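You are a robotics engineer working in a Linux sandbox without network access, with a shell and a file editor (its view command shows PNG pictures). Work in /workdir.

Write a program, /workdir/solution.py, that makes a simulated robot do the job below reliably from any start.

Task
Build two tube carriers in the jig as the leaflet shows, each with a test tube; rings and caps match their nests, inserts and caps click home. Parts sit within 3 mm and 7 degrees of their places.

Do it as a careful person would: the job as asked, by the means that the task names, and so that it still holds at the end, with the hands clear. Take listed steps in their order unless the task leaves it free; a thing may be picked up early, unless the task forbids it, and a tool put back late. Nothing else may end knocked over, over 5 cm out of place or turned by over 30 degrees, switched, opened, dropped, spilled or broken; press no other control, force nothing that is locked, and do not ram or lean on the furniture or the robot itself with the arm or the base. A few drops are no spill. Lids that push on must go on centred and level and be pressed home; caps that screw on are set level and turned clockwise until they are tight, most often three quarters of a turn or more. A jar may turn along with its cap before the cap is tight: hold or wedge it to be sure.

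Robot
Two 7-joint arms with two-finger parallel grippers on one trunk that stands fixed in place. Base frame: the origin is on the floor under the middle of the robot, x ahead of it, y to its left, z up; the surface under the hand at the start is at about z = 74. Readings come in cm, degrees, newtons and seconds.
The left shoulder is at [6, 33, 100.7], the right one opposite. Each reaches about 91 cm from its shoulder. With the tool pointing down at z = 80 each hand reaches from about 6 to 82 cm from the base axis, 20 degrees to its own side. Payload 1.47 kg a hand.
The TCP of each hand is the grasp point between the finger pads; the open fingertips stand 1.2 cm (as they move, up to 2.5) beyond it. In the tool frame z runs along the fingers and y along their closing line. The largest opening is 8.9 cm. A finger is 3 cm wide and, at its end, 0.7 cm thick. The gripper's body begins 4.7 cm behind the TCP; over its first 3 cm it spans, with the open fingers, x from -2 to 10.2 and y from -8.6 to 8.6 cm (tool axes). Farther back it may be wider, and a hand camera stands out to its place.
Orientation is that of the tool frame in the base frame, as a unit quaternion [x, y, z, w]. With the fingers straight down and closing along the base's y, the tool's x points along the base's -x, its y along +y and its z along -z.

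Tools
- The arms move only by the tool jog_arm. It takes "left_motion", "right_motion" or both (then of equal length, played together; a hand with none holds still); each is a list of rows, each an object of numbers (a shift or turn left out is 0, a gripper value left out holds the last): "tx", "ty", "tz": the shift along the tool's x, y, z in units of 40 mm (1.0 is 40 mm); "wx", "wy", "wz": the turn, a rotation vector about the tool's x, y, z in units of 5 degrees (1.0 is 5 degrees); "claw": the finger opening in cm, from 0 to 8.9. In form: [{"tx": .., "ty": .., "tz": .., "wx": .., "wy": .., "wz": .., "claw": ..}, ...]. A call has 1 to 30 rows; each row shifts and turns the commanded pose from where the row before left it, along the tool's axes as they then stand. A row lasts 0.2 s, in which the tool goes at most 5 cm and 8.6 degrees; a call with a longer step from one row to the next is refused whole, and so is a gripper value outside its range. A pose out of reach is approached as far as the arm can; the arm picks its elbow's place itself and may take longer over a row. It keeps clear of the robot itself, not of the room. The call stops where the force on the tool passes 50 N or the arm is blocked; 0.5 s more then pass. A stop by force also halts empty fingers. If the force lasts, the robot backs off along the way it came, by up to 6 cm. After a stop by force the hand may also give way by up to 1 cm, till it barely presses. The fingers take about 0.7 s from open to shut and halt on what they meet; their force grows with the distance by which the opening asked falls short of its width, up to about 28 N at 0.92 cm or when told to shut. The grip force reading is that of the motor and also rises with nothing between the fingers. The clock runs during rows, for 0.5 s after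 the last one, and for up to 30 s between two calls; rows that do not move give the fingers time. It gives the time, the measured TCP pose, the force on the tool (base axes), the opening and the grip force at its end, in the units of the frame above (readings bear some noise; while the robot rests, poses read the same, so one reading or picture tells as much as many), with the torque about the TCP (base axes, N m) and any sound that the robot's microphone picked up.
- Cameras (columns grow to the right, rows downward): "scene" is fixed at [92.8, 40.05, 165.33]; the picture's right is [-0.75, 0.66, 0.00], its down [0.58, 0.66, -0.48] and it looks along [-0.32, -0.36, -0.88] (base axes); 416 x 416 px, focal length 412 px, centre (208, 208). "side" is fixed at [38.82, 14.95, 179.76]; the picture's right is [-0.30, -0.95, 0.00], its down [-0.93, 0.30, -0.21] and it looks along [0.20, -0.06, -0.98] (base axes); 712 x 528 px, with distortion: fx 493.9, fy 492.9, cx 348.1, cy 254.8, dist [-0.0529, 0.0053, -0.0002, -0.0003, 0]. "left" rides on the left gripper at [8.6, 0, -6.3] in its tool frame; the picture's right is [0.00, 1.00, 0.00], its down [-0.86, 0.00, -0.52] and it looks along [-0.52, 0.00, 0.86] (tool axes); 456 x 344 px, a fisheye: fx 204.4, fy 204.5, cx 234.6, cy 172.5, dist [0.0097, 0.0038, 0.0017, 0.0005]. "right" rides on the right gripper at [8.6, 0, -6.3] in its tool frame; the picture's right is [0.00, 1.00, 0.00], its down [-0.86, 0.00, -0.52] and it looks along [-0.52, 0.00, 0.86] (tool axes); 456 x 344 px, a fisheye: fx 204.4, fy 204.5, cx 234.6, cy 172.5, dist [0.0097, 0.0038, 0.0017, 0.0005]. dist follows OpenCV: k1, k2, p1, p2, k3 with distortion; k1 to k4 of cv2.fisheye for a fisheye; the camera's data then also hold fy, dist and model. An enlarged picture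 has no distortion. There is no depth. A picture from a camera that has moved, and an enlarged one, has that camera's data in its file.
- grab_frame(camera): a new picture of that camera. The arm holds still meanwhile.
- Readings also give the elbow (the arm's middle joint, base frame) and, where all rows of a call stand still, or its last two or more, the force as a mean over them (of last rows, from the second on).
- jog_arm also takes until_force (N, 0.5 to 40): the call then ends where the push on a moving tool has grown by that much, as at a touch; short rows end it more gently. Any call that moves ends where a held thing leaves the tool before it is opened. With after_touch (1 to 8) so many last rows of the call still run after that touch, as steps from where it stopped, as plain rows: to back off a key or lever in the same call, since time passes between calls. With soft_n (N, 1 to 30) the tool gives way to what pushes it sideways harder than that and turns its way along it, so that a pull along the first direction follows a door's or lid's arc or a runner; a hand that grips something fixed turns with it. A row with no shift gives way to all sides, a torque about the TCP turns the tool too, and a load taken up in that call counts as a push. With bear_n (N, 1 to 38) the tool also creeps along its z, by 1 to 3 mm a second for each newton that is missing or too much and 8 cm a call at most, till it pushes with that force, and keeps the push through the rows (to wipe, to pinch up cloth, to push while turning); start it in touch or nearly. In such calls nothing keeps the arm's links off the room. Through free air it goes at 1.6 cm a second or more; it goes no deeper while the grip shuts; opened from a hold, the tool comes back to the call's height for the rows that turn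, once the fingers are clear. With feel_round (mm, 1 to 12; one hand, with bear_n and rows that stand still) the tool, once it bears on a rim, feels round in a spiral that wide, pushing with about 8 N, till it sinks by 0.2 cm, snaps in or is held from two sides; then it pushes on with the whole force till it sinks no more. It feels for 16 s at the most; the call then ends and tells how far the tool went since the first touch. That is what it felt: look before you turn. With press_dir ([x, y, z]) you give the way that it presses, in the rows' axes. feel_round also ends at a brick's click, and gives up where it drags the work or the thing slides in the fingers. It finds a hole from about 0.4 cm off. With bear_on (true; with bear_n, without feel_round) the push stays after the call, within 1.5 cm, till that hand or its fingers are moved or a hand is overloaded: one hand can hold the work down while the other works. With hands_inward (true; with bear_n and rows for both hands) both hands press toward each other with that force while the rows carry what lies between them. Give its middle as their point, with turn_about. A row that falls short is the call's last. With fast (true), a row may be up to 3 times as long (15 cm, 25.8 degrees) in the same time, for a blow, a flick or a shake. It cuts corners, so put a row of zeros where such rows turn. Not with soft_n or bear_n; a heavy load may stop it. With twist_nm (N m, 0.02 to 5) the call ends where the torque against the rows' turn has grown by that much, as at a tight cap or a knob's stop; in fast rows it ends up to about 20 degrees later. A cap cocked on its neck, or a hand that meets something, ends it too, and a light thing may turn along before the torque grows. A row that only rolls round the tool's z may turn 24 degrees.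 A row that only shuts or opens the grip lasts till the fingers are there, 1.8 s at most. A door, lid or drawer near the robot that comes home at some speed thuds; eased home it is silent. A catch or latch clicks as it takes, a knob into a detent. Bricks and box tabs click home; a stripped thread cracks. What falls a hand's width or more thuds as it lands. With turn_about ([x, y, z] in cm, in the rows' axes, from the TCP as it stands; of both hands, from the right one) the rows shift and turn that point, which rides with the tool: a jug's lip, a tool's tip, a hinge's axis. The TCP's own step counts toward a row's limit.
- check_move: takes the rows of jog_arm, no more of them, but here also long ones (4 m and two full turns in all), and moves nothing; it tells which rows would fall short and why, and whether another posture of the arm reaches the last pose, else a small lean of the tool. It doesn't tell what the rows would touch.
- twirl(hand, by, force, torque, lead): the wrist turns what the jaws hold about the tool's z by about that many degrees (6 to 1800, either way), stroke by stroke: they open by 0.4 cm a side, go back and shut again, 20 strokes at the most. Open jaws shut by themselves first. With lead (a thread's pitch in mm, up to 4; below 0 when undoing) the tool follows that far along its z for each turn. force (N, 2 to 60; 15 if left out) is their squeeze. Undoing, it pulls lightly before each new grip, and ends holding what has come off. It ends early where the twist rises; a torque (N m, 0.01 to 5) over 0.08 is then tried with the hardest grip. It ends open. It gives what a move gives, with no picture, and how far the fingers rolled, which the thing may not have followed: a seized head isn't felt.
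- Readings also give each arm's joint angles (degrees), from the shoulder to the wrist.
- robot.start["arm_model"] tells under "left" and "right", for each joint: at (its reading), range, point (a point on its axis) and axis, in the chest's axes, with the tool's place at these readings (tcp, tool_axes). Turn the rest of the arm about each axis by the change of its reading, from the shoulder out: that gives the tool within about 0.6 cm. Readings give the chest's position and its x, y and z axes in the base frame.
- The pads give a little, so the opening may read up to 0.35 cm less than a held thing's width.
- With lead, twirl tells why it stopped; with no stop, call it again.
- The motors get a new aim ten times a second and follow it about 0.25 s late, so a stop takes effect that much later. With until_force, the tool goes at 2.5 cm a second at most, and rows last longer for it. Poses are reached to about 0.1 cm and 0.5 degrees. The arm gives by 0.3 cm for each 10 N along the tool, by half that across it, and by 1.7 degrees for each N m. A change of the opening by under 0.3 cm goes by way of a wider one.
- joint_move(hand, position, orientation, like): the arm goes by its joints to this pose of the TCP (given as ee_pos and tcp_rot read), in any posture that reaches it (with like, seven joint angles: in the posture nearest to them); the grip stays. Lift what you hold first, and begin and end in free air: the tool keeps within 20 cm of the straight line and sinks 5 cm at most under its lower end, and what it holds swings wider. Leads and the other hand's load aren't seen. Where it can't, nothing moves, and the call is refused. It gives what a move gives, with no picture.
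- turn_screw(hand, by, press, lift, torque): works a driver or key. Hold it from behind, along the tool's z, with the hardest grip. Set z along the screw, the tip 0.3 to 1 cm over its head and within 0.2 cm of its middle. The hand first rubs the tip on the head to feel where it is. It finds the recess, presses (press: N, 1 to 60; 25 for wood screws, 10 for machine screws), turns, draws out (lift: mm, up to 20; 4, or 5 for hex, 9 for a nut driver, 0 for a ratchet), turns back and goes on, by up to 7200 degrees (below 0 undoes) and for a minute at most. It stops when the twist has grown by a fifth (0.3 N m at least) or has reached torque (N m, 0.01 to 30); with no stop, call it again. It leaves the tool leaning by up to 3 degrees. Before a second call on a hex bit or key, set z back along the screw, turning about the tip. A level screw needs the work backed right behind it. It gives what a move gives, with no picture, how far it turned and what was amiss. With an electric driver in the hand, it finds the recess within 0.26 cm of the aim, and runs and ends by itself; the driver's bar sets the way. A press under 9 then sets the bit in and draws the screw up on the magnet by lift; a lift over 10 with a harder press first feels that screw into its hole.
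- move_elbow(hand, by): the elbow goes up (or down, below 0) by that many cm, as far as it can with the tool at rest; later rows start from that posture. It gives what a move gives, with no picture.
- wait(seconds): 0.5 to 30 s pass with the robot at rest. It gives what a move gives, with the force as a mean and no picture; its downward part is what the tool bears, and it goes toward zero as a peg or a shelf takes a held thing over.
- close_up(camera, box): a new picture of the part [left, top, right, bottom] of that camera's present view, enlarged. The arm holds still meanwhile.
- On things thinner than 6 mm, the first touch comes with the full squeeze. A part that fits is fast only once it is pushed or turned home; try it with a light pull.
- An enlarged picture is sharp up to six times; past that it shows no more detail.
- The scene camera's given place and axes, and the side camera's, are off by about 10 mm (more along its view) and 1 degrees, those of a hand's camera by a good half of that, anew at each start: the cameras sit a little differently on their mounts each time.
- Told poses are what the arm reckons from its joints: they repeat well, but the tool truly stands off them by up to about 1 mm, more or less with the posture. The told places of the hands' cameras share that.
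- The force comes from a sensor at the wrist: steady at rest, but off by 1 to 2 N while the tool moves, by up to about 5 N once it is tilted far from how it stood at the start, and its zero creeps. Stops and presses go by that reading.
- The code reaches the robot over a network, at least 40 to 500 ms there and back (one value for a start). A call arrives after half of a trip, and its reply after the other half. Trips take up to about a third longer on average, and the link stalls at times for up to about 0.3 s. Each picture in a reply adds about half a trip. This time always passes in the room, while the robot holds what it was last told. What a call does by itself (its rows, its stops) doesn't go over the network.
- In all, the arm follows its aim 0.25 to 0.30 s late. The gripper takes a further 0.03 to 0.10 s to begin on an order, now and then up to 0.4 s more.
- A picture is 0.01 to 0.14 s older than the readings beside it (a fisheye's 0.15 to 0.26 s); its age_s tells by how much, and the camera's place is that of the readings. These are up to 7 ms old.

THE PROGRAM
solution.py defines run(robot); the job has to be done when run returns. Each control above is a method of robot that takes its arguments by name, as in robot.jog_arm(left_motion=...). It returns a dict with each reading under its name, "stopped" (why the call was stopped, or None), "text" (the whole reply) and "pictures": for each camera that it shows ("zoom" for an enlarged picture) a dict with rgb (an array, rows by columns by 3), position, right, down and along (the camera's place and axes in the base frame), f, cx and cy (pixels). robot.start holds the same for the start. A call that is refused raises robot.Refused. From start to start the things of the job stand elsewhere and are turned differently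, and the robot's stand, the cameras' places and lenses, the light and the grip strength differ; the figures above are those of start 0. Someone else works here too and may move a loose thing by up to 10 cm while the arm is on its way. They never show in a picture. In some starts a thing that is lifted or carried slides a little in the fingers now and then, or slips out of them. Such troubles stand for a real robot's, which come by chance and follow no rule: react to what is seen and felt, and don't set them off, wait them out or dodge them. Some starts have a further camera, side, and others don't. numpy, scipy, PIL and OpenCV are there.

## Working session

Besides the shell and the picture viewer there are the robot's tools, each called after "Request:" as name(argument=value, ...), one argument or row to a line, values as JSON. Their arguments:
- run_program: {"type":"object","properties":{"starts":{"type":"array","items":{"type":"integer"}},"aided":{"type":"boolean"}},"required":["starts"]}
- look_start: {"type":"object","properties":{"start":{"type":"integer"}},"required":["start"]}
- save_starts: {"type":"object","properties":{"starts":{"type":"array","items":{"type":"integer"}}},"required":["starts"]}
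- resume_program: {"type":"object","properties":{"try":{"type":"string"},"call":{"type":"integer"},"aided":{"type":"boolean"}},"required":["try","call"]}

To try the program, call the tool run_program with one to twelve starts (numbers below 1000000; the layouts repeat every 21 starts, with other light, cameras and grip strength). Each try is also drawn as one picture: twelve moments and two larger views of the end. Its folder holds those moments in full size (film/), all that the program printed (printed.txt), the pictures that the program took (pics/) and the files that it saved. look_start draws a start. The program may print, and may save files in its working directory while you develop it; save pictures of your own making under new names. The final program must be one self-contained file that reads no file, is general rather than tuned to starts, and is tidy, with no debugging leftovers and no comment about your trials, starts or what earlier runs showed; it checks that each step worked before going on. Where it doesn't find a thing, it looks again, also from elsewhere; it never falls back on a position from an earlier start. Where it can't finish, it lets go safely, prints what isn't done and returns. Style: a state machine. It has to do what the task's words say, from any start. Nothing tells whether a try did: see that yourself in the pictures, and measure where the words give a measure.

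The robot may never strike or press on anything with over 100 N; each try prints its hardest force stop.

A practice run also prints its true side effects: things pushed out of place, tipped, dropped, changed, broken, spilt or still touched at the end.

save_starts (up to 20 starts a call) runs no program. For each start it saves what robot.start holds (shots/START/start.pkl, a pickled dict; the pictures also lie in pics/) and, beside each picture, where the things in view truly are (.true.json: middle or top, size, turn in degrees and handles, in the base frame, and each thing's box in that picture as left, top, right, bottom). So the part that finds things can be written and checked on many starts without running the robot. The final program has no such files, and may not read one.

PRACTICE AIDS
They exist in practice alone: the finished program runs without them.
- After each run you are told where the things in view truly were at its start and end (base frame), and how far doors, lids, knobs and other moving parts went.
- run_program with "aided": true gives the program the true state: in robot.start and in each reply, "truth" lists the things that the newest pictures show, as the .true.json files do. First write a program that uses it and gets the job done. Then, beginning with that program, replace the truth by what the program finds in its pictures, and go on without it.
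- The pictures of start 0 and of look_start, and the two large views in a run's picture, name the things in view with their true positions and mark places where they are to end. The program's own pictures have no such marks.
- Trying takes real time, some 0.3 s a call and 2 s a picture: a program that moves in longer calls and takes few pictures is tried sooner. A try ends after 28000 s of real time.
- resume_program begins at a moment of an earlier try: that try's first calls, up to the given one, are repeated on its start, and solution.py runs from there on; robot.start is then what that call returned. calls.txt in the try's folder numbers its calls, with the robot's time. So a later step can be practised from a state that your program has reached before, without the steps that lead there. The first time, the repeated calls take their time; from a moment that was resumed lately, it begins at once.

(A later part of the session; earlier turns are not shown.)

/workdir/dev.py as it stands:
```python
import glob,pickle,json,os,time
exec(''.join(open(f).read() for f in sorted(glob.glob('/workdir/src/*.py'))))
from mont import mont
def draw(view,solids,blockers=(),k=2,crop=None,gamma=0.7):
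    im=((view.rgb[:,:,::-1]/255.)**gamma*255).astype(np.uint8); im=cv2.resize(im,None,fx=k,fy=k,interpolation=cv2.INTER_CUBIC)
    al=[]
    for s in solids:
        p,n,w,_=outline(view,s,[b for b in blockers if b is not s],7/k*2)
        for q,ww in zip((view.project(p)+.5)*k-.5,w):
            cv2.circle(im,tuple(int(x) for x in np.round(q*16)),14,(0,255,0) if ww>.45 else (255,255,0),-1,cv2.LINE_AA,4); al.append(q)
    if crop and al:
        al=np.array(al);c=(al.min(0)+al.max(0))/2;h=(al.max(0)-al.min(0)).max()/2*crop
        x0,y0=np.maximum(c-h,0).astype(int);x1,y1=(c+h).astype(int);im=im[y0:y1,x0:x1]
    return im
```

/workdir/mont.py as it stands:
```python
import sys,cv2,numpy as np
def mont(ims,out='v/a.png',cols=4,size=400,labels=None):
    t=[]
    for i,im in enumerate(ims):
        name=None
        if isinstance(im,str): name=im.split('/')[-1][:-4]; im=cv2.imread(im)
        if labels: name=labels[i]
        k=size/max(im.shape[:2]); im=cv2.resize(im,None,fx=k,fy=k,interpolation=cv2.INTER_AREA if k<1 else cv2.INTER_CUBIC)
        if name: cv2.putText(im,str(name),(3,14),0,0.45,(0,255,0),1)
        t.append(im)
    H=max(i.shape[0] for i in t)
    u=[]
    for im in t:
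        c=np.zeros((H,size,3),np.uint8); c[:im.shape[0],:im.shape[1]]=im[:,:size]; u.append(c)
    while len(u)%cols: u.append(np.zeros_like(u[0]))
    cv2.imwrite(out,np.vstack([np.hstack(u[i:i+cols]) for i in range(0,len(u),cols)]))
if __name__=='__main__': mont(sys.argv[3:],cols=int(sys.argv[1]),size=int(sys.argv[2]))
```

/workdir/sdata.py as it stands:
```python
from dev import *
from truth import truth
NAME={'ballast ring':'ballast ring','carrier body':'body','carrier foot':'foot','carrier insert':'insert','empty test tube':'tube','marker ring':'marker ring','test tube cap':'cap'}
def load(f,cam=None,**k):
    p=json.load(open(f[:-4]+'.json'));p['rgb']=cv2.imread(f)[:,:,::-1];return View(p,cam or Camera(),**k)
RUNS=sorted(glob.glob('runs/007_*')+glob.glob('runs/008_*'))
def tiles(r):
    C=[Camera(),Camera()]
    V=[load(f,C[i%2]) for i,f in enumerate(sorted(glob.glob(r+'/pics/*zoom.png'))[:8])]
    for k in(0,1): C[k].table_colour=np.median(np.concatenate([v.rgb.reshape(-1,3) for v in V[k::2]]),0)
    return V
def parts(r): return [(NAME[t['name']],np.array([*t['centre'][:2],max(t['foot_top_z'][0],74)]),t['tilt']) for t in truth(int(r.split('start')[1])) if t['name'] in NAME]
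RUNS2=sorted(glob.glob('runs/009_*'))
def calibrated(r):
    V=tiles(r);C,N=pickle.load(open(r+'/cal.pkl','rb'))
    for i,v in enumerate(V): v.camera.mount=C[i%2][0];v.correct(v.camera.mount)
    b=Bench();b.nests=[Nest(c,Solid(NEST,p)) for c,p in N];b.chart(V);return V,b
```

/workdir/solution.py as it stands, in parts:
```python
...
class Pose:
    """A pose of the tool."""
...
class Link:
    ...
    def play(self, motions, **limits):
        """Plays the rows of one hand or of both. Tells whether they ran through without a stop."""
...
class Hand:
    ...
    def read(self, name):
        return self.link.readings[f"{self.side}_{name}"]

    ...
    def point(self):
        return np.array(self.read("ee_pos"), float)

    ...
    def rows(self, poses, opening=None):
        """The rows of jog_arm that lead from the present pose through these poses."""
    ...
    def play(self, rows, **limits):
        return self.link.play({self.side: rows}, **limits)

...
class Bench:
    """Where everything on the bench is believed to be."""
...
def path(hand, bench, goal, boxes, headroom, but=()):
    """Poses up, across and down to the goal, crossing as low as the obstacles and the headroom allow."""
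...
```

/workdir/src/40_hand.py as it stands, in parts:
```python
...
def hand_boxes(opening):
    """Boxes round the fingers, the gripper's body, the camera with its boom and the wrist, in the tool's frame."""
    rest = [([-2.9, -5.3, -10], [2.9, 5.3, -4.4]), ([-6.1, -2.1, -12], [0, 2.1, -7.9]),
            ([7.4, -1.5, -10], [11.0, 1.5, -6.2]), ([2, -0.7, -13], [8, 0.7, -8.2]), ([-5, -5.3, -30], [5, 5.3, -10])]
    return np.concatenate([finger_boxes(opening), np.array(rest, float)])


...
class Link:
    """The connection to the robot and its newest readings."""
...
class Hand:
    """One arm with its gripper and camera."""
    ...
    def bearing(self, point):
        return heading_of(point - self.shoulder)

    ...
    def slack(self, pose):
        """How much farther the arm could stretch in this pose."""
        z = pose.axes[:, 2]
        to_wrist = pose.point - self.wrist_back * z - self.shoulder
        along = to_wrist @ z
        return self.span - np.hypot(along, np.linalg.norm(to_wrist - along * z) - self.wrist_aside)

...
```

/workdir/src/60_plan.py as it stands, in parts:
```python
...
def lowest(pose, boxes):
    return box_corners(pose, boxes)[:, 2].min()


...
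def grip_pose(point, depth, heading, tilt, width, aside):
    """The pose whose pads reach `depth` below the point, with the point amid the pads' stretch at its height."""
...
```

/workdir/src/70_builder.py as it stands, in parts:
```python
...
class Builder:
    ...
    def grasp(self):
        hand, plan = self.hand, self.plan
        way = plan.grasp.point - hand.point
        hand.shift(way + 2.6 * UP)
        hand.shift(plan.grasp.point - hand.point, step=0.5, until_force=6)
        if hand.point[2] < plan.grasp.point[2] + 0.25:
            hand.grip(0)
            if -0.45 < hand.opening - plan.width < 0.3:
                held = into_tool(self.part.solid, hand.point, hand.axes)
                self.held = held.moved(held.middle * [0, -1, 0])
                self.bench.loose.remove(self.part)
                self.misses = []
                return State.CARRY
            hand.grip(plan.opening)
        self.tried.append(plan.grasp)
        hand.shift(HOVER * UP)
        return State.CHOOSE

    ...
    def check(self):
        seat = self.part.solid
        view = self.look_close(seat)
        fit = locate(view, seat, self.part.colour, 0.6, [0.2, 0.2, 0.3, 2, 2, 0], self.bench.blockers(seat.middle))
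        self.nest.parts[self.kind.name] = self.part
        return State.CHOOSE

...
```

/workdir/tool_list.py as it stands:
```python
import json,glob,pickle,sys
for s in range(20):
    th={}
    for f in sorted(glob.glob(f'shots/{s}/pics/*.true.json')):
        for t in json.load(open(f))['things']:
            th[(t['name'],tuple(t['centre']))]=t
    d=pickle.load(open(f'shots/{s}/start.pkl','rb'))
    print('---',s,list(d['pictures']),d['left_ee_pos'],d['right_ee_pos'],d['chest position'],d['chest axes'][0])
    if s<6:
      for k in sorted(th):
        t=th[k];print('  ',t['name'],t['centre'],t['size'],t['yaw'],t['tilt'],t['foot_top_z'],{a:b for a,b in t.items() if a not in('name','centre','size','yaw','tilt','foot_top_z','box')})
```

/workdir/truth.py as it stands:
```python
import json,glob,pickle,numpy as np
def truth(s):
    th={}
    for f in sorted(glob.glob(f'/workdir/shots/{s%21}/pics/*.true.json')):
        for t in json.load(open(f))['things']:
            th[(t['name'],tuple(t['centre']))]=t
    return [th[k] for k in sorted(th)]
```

```bash
cd /workdir
head -58 runs/010_start8/log.txt | cut -c1-150 | sed 's/stopped in row.*/STOP/; s/until_force/uf/'
```

```text
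SURVEY>CALIBRATE t16 cpu16  
CALIBRATE>SEARCH t87 cpu31 [0.13,-0.18,0.86][-0.49,0.13,0.04] [-0.1,0.1,-0.02][0.71,-0.37,0.16][61.31,-2.97,75.7] [67.52,2.07,75.7] 
SEARCH>CHOOSE t87 cpu70 missing {} holders 2 
CHOOSE>INSPECT t87 cpu2 white foot yellow left cost 0.9 at [63.4,21.0,74.4] ax [-0.0,-0.0,1.0] tw 0 tilt 0 op 1.5 put tw 0 tilt 0 nest True 
   search upright [(0.37, '[63.4,21.2,75.3]', '[-0.0,0.0,1.0]')]
   search lying [(0.23, '[64.1,21.4,76.2]', '[-0.8,0.5,-0.3]'), (0.2, '[63.9,21.0,76.2]', '[-0.8,0.5,-0.3]')]
   search inverted [(0.32, '[63.9,21.0,75.3]', '[-0.0,0.0,-1.0]')]
INSPECT>LOOK_ROUND t126 cpu4 o001 q0.39 v1.0 d[0.02,-0.19,0.0] a0.0 
LOOK_ROUND>SEARCH t135 cpu0  
   search  [(0.74, '[63.4,21.0,75.3]', '[0.0,-0.0,1.0]'), (0.17, '[67.7,6.1,76.6]', '[0.0,0.0,1.0]')]
SEARCH>CHOOSE t135 cpu4 missing {} holders 2 
CHOOSE>INSPECT t135 cpu2 white foot yellow right cost 0.9 at [46.7,6.9,74.0] ax [-0.0,0.0,1.0] tw 0 tilt 0 op 1.5 put tw -0 tilt -0 nest True 
   search upright [(0.44, '[46.8,6.9,74.9]', '[-0.0,-0.0,1.0]')]
   search lying [(0.17, '[46.6,7.4,75.8]', '[-0.9,0.2,-0.3]'), (0.03, '[47.8,9.2,75.8]', '[-0.2,0.9,-0.3]')]
   search inverted [(0.35, '[47.2,7.2,74.8]', '[-0.0,-0.0,-1.0]')]
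INSPECT>LOOK_ROUND t149 cpu4 o002 q0.48 v1.0 d[-0.0,0.04,0.01] a0.0 
LOOK_ROUND>SEARCH t165 cpu0  
   search  [(0.76, '[46.8,7.0,74.9]', '[0.0,0.0,1.0]'), (0.76, '[46.8,7.0,74.9]', '[0.0,0.0,1.0]'), (0.3, '[54.9,10.7,75.2]', '[0.0,-0.0,1.0]')]
SEARCH>CHOOSE t165 cpu4 missing {} holders 2 
CHOOSE>INSPECT t165 cpu2 white foot yellow left cost 0.9 at [46.8,7.0,74.0] ax [0.0,0.0,1.0] tw 0 tilt 0 op 1.5 put tw -0 tilt -0 nest True 
   search upright [(0.43, '[46.8,7.2,74.9]', '[-0.0,0.0,1.0]')]
   search lying [(0.24, '[47.2,6.6,75.8]', '[-0.9,0.3,-0.3]'), (0.17, '[47.8,6.9,75.8]', '[-0.2,0.9,-0.3]')]
   search inverted [(0.34, '[47.3,6.8,74.9]', '[0.0,0.0,-1.0]')]
INSPECT>LOOK_ROUND t174 cpu4 o003 q0.48 v1.0 d[0.09,-0.14,0.01] a0.0 
LOOK_ROUND>SEARCH t183 cpu0  
   search  [(0.76, '[46.8,7.0,74.9]', '[0.0,-0.0,1.0]'), (0.29, '[54.9,10.7,75.3]', '[-0.0,-0.0,1.0]'), (0.18, '[57.4,-2.2,76.6]', '[0.0,0.0,1.0]')]
SEARCH>CHOOSE t183 cpu3 missing {} holders 2 
CHOOSE>INSPECT t183 cpu2 white foot yellow right cost 0.9 at [46.8,7.0,74.0] ax [0.0,-0.0,1.0] tw 0 tilt 0 op 1.5 put tw 0 tilt 0 nest True 
INSPECT>GRASP t196 cpu0 o004 q0.56 v1.0 d[0.12,0.09,0.01] a0.0 
     {'uf': 6} err [-0.01,0.01,-0.05] F [-0.2,-0.1,-0.1] w 2.68  
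     {} err [0.01,0.0,-0.03] F [-0.3,0.4,0.8] w 1.2  
GRASP>CARRY t200 cpu0  
CARRY>ALIGN t203 cpu0  
ALIGN>SEAT t203 cpu0 o005 q0.55 v0.7 d[0.0,0.07,0.04] a0.9 | q0.77 v0.6 d[0.03,0.08,-0.01] a0.0 
     {'uf': 7} rel [0.08,0.07,0.21] F [0.6,0.1,-0.1] w 1.2 STOP
     {} rel [0.07,0.08,0.21] F [-0.1,-0.3,0.0] w 2.17  
SEAT>CHECK t210 cpu0  
CHECK>CHOOSE t210 cpu0 o006 q0.82 v0.9 d[-0.03,0.06,0.08] a0.1 
CHOOSE>INSPECT t210 cpu1 white foot blue left cost 0.9 at [63.4,21.0,74.4] ax [0.0,-0.0,1.0] tw 0 tilt 0 op 1.5 put tw -0 tilt -0 nest True 
INSPECT>GRASP t220 cpu0 o007 q0.70 v1.0 d[0.06,-0.05,0.04] a0.0 
     {'uf': 6} err [0.01,-0.0,0.03] F [0.3,-0.3,-0.2] w 2.68  
     {} err [0.0,0.01,0.01] F [0.2,0.2,0.1] w 1.2  
GRASP>CARRY t224 cpu0  
CARRY>ALIGN t227 cpu0  
ALIGN>SEAT t227 cpu0 o008 q0.72 v0.7 d[0.03,0.06,0.05] a0.2 | q0.69 v0.6 d[0.13,0.12,-0.01] a0.0 
     {'uf': 7} rel [0.12,0.12,-0.02] F [-0.1,-0.0,0.6] w 1.2 STOP
     {} rel [0.13,0.13,-0.03] F [-0.0,-0.1,-0.2] w 2.2  
SEAT>CHECK t234 cpu0  
CHECK>CHOOSE t234 cpu0 o009 q0.80 v1.0 d[0.08,0.05,0.01] a0.2 
CHOOSE>INSPECT t234 cpu1 steel ballast ring yellow left cost 0.9 at [48.4,31.9,74.0] ax [0.0,-0.0,1.0] tw 0 tilt 0 op 1.5 put tw 0 tilt -0 nest True 
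   search upright [(0.0, '[53.8,44.4,74.4]', '[0.0,0.0,1.0]')]
   search lying [(0.0, '[63.5,32.3,75.2]', '[1.0,0.3,0.0]'), (0.0, '[63.3,24.1,75.6]', '[1.0,0.3,0.0]')]
INSPECT>LOOK_ROUND t237 cpu6 o010 q0.00 v0.0 d[0.0,0.0,0.0] a0.0 
LOOK_ROUND>SEARCH t249 cpu0  
   search  [(0.83, '[48.4,31.8,74.4]', '[0.0,0.0,1.0]'), (0.83, '[48.4,31.8,74.4]', '[0.0,0.0,1.0]'), (0.83, '[48.4,31.8,74.4]', '[0.0,0.0,1.0]')]
SEARCH>CHOOSE t249 cpu2 missing {} holders 2 
CHOOSE>INSPECT t249 cpu1 steel ballast ring yellow left cost 0.9 at [48.4,31.8,74.0] ax [0.0,0.0,1.0] tw 0 tilt 0 op 1.5 put tw -0 tilt -0 nest True 
   search upright [(0.48, '[48.4,31.9,74.4]', '[0.0,0.0,1.0]')]
```

```bash
cd /workdir && r=runs/010_start8; sed -n 59,95p $r/log.txt | grep -v "search " | cut -c1-130 | sed 's/stopped in row.*/STOP/; s/until_force/uf/' | grep -E "ALIGN|uf|feel|INSP"; python3 mont.py 4 400 $r/o001* $r/o002* $r/o005* $r/o008* $r/o010* $r/o011* $r/o018* $r/o019*
```

```text
INSPECT>GRASP t255 cpu2 o011 q0.52 v1.0 d[0.01,-0.1,0.02] a0.0 
     {'uf': 6} err [-0.05,0.01,-0.04] F [-0.1,0.3,0.1] w 3.95  
CARRY>ALIGN t265 cpu0  
ALIGN>SEAT t265 cpu0 o012 q0.67 v0.9 d[0.09,0.08,0.02] a0.8 | q0.79 v0.6 d[0.03,0.01,0.0] a0.0 
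     {'uf': 7} rel [0.03,0.07,-0.01] F [0.1,0.3,0.7] w 2.39 STOP
CHOOSE>INSPECT t273 cpu1 steel ballast ring blue left cost 0.9 at [52.0,42.2,74.0] ax [0.0,0.0,1.0] tw 0 tilt 0 op 1.5 put tw 0 ti
INSPECT>GRASP t279 cpu2 o014 q0.53 v1.0 d[0.04,-0.05,0.01] a0.0 
     {'uf': 6} err [0.01,0.03,0.02] F [0.1,0.3,0.4] w 3.95  
CARRY>ALIGN t289 cpu0  
ALIGN>SEAT t289 cpu0 o015 q0.71 v0.9 d[0.01,0.01,0.01] a0.3 | q0.72 v0.6 d[0.14,0.19,0.01] a0.0 
     {'uf': 7} rel [0.13,0.13,-0.02] F [-0.4,-1.3,0.7] w 2.39 STOP
CHOOSE>INSPECT t296 cpu0 white body yellow left cost 1.6 at [83.5,39.4,74.0] ax [-0.0,0.0,1.0] tw 0 tilt -16 op 1.5 put tw -0 tilt
INSPECT>LOOK_ROUND t298 cpu34 o017 q0.00 v0.0 d[0.0,0.0,0.0] a0.0 
CHOOSE>INSPECT t334 cpu0 white body yellow left cost 1.6 at [83.5,39.3,74.0] ax [-0.0,-0.0,1.0] tw 0 tilt -16 op 1.5 put tw 0 tilt
INSPECT>GRASP t344 cpu1 o018 q0.71 v1.0 d[0.04,-0.11,0.03] a0.0 
     {'uf': 6} err [-0.09,-0.0,0.02] F [0.1,0.1,0.4] w 4.64  
```

View /workdir/v/a.png

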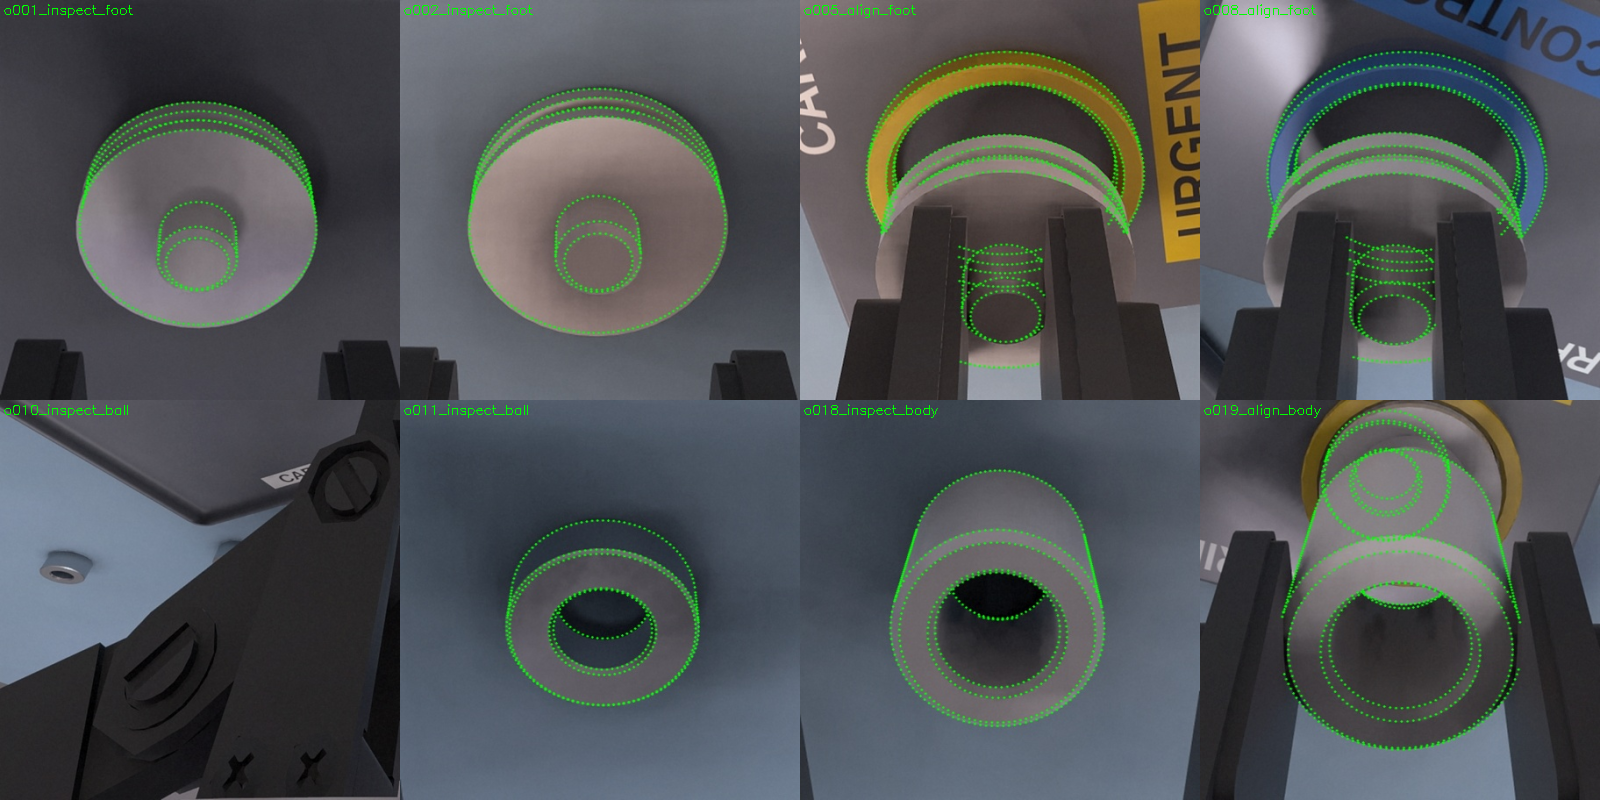

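```bash
cd /workdir && r=runs/010_start8; grep -nE " 23[3-7]\.| 29[5-8]\." $r/calls.txt | cut -c1-200 | head -12; cat > t.py <<'E'
from sdata import *
st=pickle.load(open('shots/8/start.pkl','rb'))
class Rb: start=st
link=Link(Rb);h=Hand(link,'left');print(h.span,h.wrist_back,h.wrist_aside,h.shoulder)
P=np.array([95.3,30.8,76.6])
for tilt in(-42,-52,-60,-66,-72,-78):
    p=grip_pose(P,.8,h.bearing(P)+180,tilt,3.2,0);print(tilt,round(h.slack(p),1),round(lowest(p,hand_boxes(3.2))-74,1),end=' | ')
E
python3 t.py
```

```text
77:77 234.1 s jog_arm
78:78 234.3 s close_up
79:79 237.0 s jog_arm
80:80 237.1 s close_up
108:108 295.4 s jog_arm
109:109 296.5 s jog_arm
110:110 296.7 s close_up
111:111 298.4 s jog_arm
112:112 298.6 s close_up
64.87801808096768 24.674637 7.5928647239610445 [  6.    33.   100.72]
-42 -2.2 1.8 | -52 -0.8 1.8 | -60 -0.5 1.8 | -66 -0.8 1.8 | -72 -1.7 0.6 | -78 -2.0 -0.5 | 
```

```bash
cd /workdir && r=runs/010_start8; for n in 078 080 110 112; do python3 -c "
import json,numpy as np;p=json.load(open('$r/pics/${n}_zoom.json'));print(np.round(p['position'],1),np.round(p['along'],2),p.get('age_s'))"; done; sed -n 79,84p $r/calls.txt; grep -n "t237\|t298" -B3 $r/log.txt | cut -c1-120 | grep -v search
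```

```text
79 237.0 s jog_arm
80 237.1 s close_up
81 244.4 s jog_arm
82 244.6 s close_up
83 249.2 s jog_arm
84 249.3 s close_up
50-CHOOSE>INSPECT t234 cpu1 steel ballast ring yellow left cost 0.9 at [48.4,31.9,74.0] ax [0.0,-0.0,1.0] tw 0 tilt 0 op
53:INSPECT>LOOK_ROUND t237 cpu6 o010 q0.00 v0.0 d[0.0,0.0,0.0] a0.0 
--
87:INSPECT>LOOK_ROUND t298 cpu34 o017 q0.00 v0.0 d[0.0,0.0,0.0] a0.0 Traceback (most recent call last):
  File "<string>", line 2, in <module>
    import json,numpy as np;p=json.load(open('runs/010_start8/pics/078_zoom.json'));print(np.round(p['position'],1),np.round(p['along'],2),p.get('age_s'))
                                        ~~~~^^^^^^^^^^^^^^^^^^^^^^^^^^^^^^^^^^^^^^
FileNotFoundError: [Errno 2] No such file or directory: 'runs/010_start8/pics/078_zoom.json'
Traceback (most recent call last):
  File "<string>", line 2, in <module>
    import json,numpy as np;p=json.load(open('runs/010_start8/pics/080_zoom.json'));print(np.round(p['position'],1),np.round(p['along'],2),p.get('age_s'))
                                        ~~~~^^^^^^^^^^^^^^^^^^^^^^^^^^^^^^^^^^^^^^
FileNotFoundError: [Errno 2] No such file or directory: 'runs/010_start8/pics/080_zoom.json'
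Traceback (most recent call last):
  File "<string>", line 2, in <module>
    import json,numpy as np;p=json.load(open('runs/010_start8/pics/110_zoom.json'));print(np.round(p['position'],1),np.round(p['along'],2),p.get('age_s'))
                                        ~~~~^^^^^^^^^^^^^^^^^^^^^^^^^^^^^^^^^^^^^^
FileNotFoundError: [Errno 2] No such file or directory: 'runs/010_start8/pics/110_zoom.json'
Traceback (most recent call last):
  File "<string>", line 2, in <module>
    import json,numpy as np;p=json.load(open('runs/010_start8/pics/112_zoom.json'));print(np.round(p['position'],1),np.round(p['along'],2),p.get('age_s'))
                                        ~~~~^^^^^^^^^^^^^^^^^^^^^^^^^^^^^^^^^^^^^^
FileNotFoundError: [Errno 2] No such file or directory: 'runs/010_start8/pics/112_zoom.json'
```

```bash
cd /workdir && r=runs/010_start8; ls $r/pics | wc -l; python3 - <<'E'
import json,glob,numpy as np
for f in sorted(glob.glob('/workdir/runs/010_start8/pics/*zoom.json')):
    n=int(f.split('/')[-1][:3])
    if 60<n<125:
        p=json.load(open(f));print(n,np.round(p['position'],1).tolist(),np.round(p['along'],1).tolist(),end=' ')
E
```

```text
108
61 [54.0, 2.4, 87.9] [-0.4, 0.3, -0.9] 63 [48.2, 6.2, 102.9] [-0.0, 0.0, -1.0] 66 [48.1, 8.0, 103.0] [-0.0, -0.0, -1.0] 70 [53.1, 13.0, 88.2] [-0.4, -0.4, -0.9] 75 [68.9, 1.2, 87.4] [-0.5, -0.3, -0.9] 82 [68.9, 1.2, 89.8] [-0.5, -0.3, -0.9] 86 [71.8, 19.3, 88.2] [-0.5, 0.1, -0.9] 91 [75.2, -1.8, 87.3] [-0.5, 0.2, -0.9] 98 [75.0, -1.8, 89.5] [-0.5, 0.2, -0.9] 100 [75.0, -1.7, 89.9] [-0.5, 0.2, -0.9] 103 [75.0, -1.6, 91.1] [-0.5, 0.2, -0.9] 105 [48.8, 33.4, 102.9] [-0.0, -0.1, -1.0] 107 [57.0, 31.5, 87.0] [-0.5, 0.0, -0.9] 113 [68.5, -7.6, 87.7] [-0.4, 0.3, -0.9] 120 [68.6, -7.7, 89.6] [-0.4, 0.3, -0.9] 122 [60.4, 44.0,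 87.0] [-0.5, -0.1, -0.9] 
```

```bash
cd /workdir && cat > e7.py <<'E'
def run(robot):
    link=Link(robot)
    link.readings=robot.wait(seconds=.5)
    import pickle
    st=pickle.load(open('/workdir/shots/8/start.pkl','rb')) if 0 else None
    print({k:v for k,v in link.readings.items() if k.startswith('left')}, list(robot.start))
    h=Hand.__new__(Hand);h.link,h.side,h.sign=link,'left',1
    h.shoulder=np.array([6,33,100.72]);h.span,h.wrist_back,h.wrist_aside,h.roll_sign=64.878,24.6746,7.593,ROLL
    g=Pose(np.array([48.4,31.9,80.65]),180,0)
    P=path(h,Bench(),g,hand_boxes(4),9)
    print([(p.point.round(1).tolist(),round(p.heading),round(h.slack(p),1)) for p in P[:6]],len(P))
    R=h.rows(P,4)
    print(robot.check_move(left_motion=R)['text'][:500])
    h.play(R);print(link.readings['text'][:700])
E
python3 - <<'E'
from sdata import *
st=pickle.load(open('shots/8/start.pkl','rb'))
class Rb: start=st
h=Hand(Link(Rb),'left');open('solution.py','w').write(''.join(open(f).read() for f in sorted(glob.glob('src/*.py')))+f'\nROLL={h.roll_sign}\n'+open('e7.py').read())
E
```

```text
(no output)
```

Request:
resume_program(
  try="runs/010_start8",
  call=77,
)

```text
start 8: the program ran to its end; ended at 236 s after 3 calls; force stops 0; side effects: none; picture: runs/011_start8/film.png
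truly, at the start (base frame, cm): carrier jig middle [64.5, -0.6, 75.0], turned 40.0 degrees; carrier foot middle [63.4, 21.0, 75.3], turned -65.0 degrees; ballast ring middle [48.5, 32.0, 74.4], turned -168.0 degrees; carrier body middle [88.9, 27.4, 75.8], turned 61.0 degrees; marker ring middle [81.4, -37.0, 74.5], turned 105.0 degrees; empty test tube middle [46.1, -2.5, 77.8], turned -166.0 degrees; carrier foot middle [46.8, 7.0, 74.9], turned 91.0 degrees; ballast ring middle [52.0, 42.3, 74.4], turned -155.0 degrees; carrier body middle [83.5, 39.5, 75.8], turned -12.0 degrees; marker ring middle [74.9, -33.3, 74.5], turned -124.0 degrees; empty test tube middle [48.3, -23.9, 77.8], turned -87.0 degrees; carrier insert middle [47.9, -37.1, 75.8], turned -50.0 degrees; test tube cap middle [59.7, -26.0, 75.2], turned 31.0 degrees; carrier insert middle [69.3, -11.7, 75.8], turned -107.0 degrees; test tube cap middle [44.0, -25.5, 74.8], turned 122.0 degrees; carrier parts tray middle [62.5, 19.5, 74.5], turned -90.0 degrees
truly, at the end (base frame, cm): carrier jig middle [64.5, -0.6, 75.0], turned 40.0 degrees; carrier foot middle [67.4, 2.1, 76.5], turned -80.0 degrees; ballast ring middle [48.5, 32.0, 74.4], turned -168.0 degrees; carrier body middle [88.9, 27.4, 75.8], turned 61.0 degrees; marker ring middle [81.4, -37.0, 74.5], turned 105.0 degrees; empty test tube middle [46.1, -2.5, 77.8], turned -166.0 degrees; carrier foot middle [61.3, -3.0, 76.5], turned 75.0 degrees; ballast ring middle [52.0, 42.3, 74.4], turned -155.0 degrees; carrier body middle [83.5, 39.5, 75.8], turned -12.0 degrees; marker ring middle [74.9, -33.3, 74.5], turned -124.0 degrees; empty test tube middle [48.3, -23.9, 77.8], turned -87.0 degrees; carrier insert middle [47.9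, -37.1, 75.8], turned -50.0 degrees; test tube cap middle [59.7, -26.0, 75.2], turned 31.0 degrees; carrier insert middle [69.3, -11.7, 75.8], turned -107.0 degrees; test tube cap middle [44.0, -25.5, 74.8], turned 122.0 degrees; carrier parts tray middle [62.5, 19.5, 74.5], turned -90.0 degrees
{'left_ee_pos': [67.31, 2.05, 83.08], 'left_tcp_rot': [0.973, -0.229, 0.002, -0.001], 'left_contact_force': [-0.2, 0.1, 0.0], 'left_mean force': [0.02, 0.02, -0.03], 'left_torque': [-0.01, -0.02, 0.0], 'left_width': 2.2, 'left_gripper_force': 0.0, 'left_joint angles': [175.4, -81.2, -92.6, 56.3, -81.5, 92.6, 25.2], 'left_elbow': [35.3, 30.12, 104.9]} ['stopped', 'text', 't', 'left_ee_pos', 'left_tcp_rot', 'left_contact_force', 'left_torque', 'left_width', 'left_gripper_force', 'left_joint angles', 'left_elbow', 'right_ee_pos', 'right_tcp_rot', 'right_contact_force', 'right_torque', 'right_width', 'right_gripper_force', 'right_joint angles', 'right_elbow', "left joints allow a turn about the tool's z of", 'chest position', 'chest axes', 'pictures', 'arm_model']
[([67.3, 2.0, 84.2], -206, np.float64(3.3)), ([67.3, 2.0, 85.6], -206, np.float64(3.1)), ([67.3, 2.0, 85.6], -206, np.float64(3.1)), ([66.4, 3.5, 85.6], 155, np.float64(4.6)), ([64.3, 6.9, 85.6], 158, np.float64(7.9)), ([62.2, 10.2, 85.6], 161, np.float64(11.0))] 17
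left hand would fall short: row 1 (row 1: joint 1 at its end (1 is at the shoulder); short by 0.6 cm and 0.0 degrees; another posture of the arm reaches the last pose)
t: 236.4
left_ee_pos: [67.38, 2.11, 83.76]
left_tcp_rot: [0.973, -0.23, 0.003, -0.001]
left_contact_force: [0.1, -0.4, -0.1]
left_torque: [0.06, 0.02, -0.01]
left_width: 2.2
left_gripper_force: 0.0
left_joint angles: [175.7, -80.7, -92.4, 55.7, -81.2, 93.1, 24.9]
left_elbow: [35.29, 30.02, 105.19]
left hand out of reach, approached as far as the arm can: row 1 (row 1: joint 1 at its end (1 is at the shoulder); short by 0.6 cm and 0.0 degrees)
right_ee_pos: [29.88, -42.85, 99.93]
right_tcp_rot: [0.976, -0.198, 0.085, 0.016]
right_contact_force: [0.1, 0.2, 0.1]
right_torque: [-0.01, 0.03, -0.01]
right_width: 2.17
right_gripper_force: 0.2
right_joint angles: [-41.4, -56.8, 13.9, 155.5, 14.1, 71
```

```bash
cd /workdir
cat > t.py <<'E'
from sdata import *
st=pickle.load(open('shots/8/start.pkl','rb'))
for s in('left','right'):
    m=st['arm_model'][s];print(s,m['range'],m['at']);
print(np.round(st['arm_model']['left']['axis'],2).tolist(),np.round(st['arm_model']['left']['point'],1).tolist())
E
python3 t.py; grep -h -o "joint_move[^\"]*" tool_list.py | head -2
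```

```text
left [[-175.0, 175.0], [-116.0, 118.0], [-175.0, 175.0], [-3.0, 181.0], [-175.0, 175.0], [-95.0, 178.0], [-175.0, 175.0]] [80.52, -14.92, -49.92, 123.29, -12.3, 66.83, -143.29]
right [[-175.0, 175.0], [-116.0, 118.0], [-175.0, 175.0], [-3.0, 181.0], [-175.0, 175.0], [-95.0, 178.0], [-175.0, 175.0]] [76.33, -37.89, -43.58, 123.02, -25.14, 86.73, -139.05]
[[0.0, 0.0, -1.0], [0.99, 0.16, 0.0], [0.04, -0.25, -0.97], [0.51, 0.84, -0.2], [-0.74, 0.55, 0.39], [0.59, 0.8, -0.0], [-0.0, 0.0, 1.0]] [[6.0, 33.0, 0.0], [6.0, 33.0, 0.0], [4.8, 40.4, 28.3], [9.3, 37.9, 29.2], [38.0, 18.7, 22.7], [38.0, 18.7, 22.7], [44.1, 14.2, 13.0]]
```

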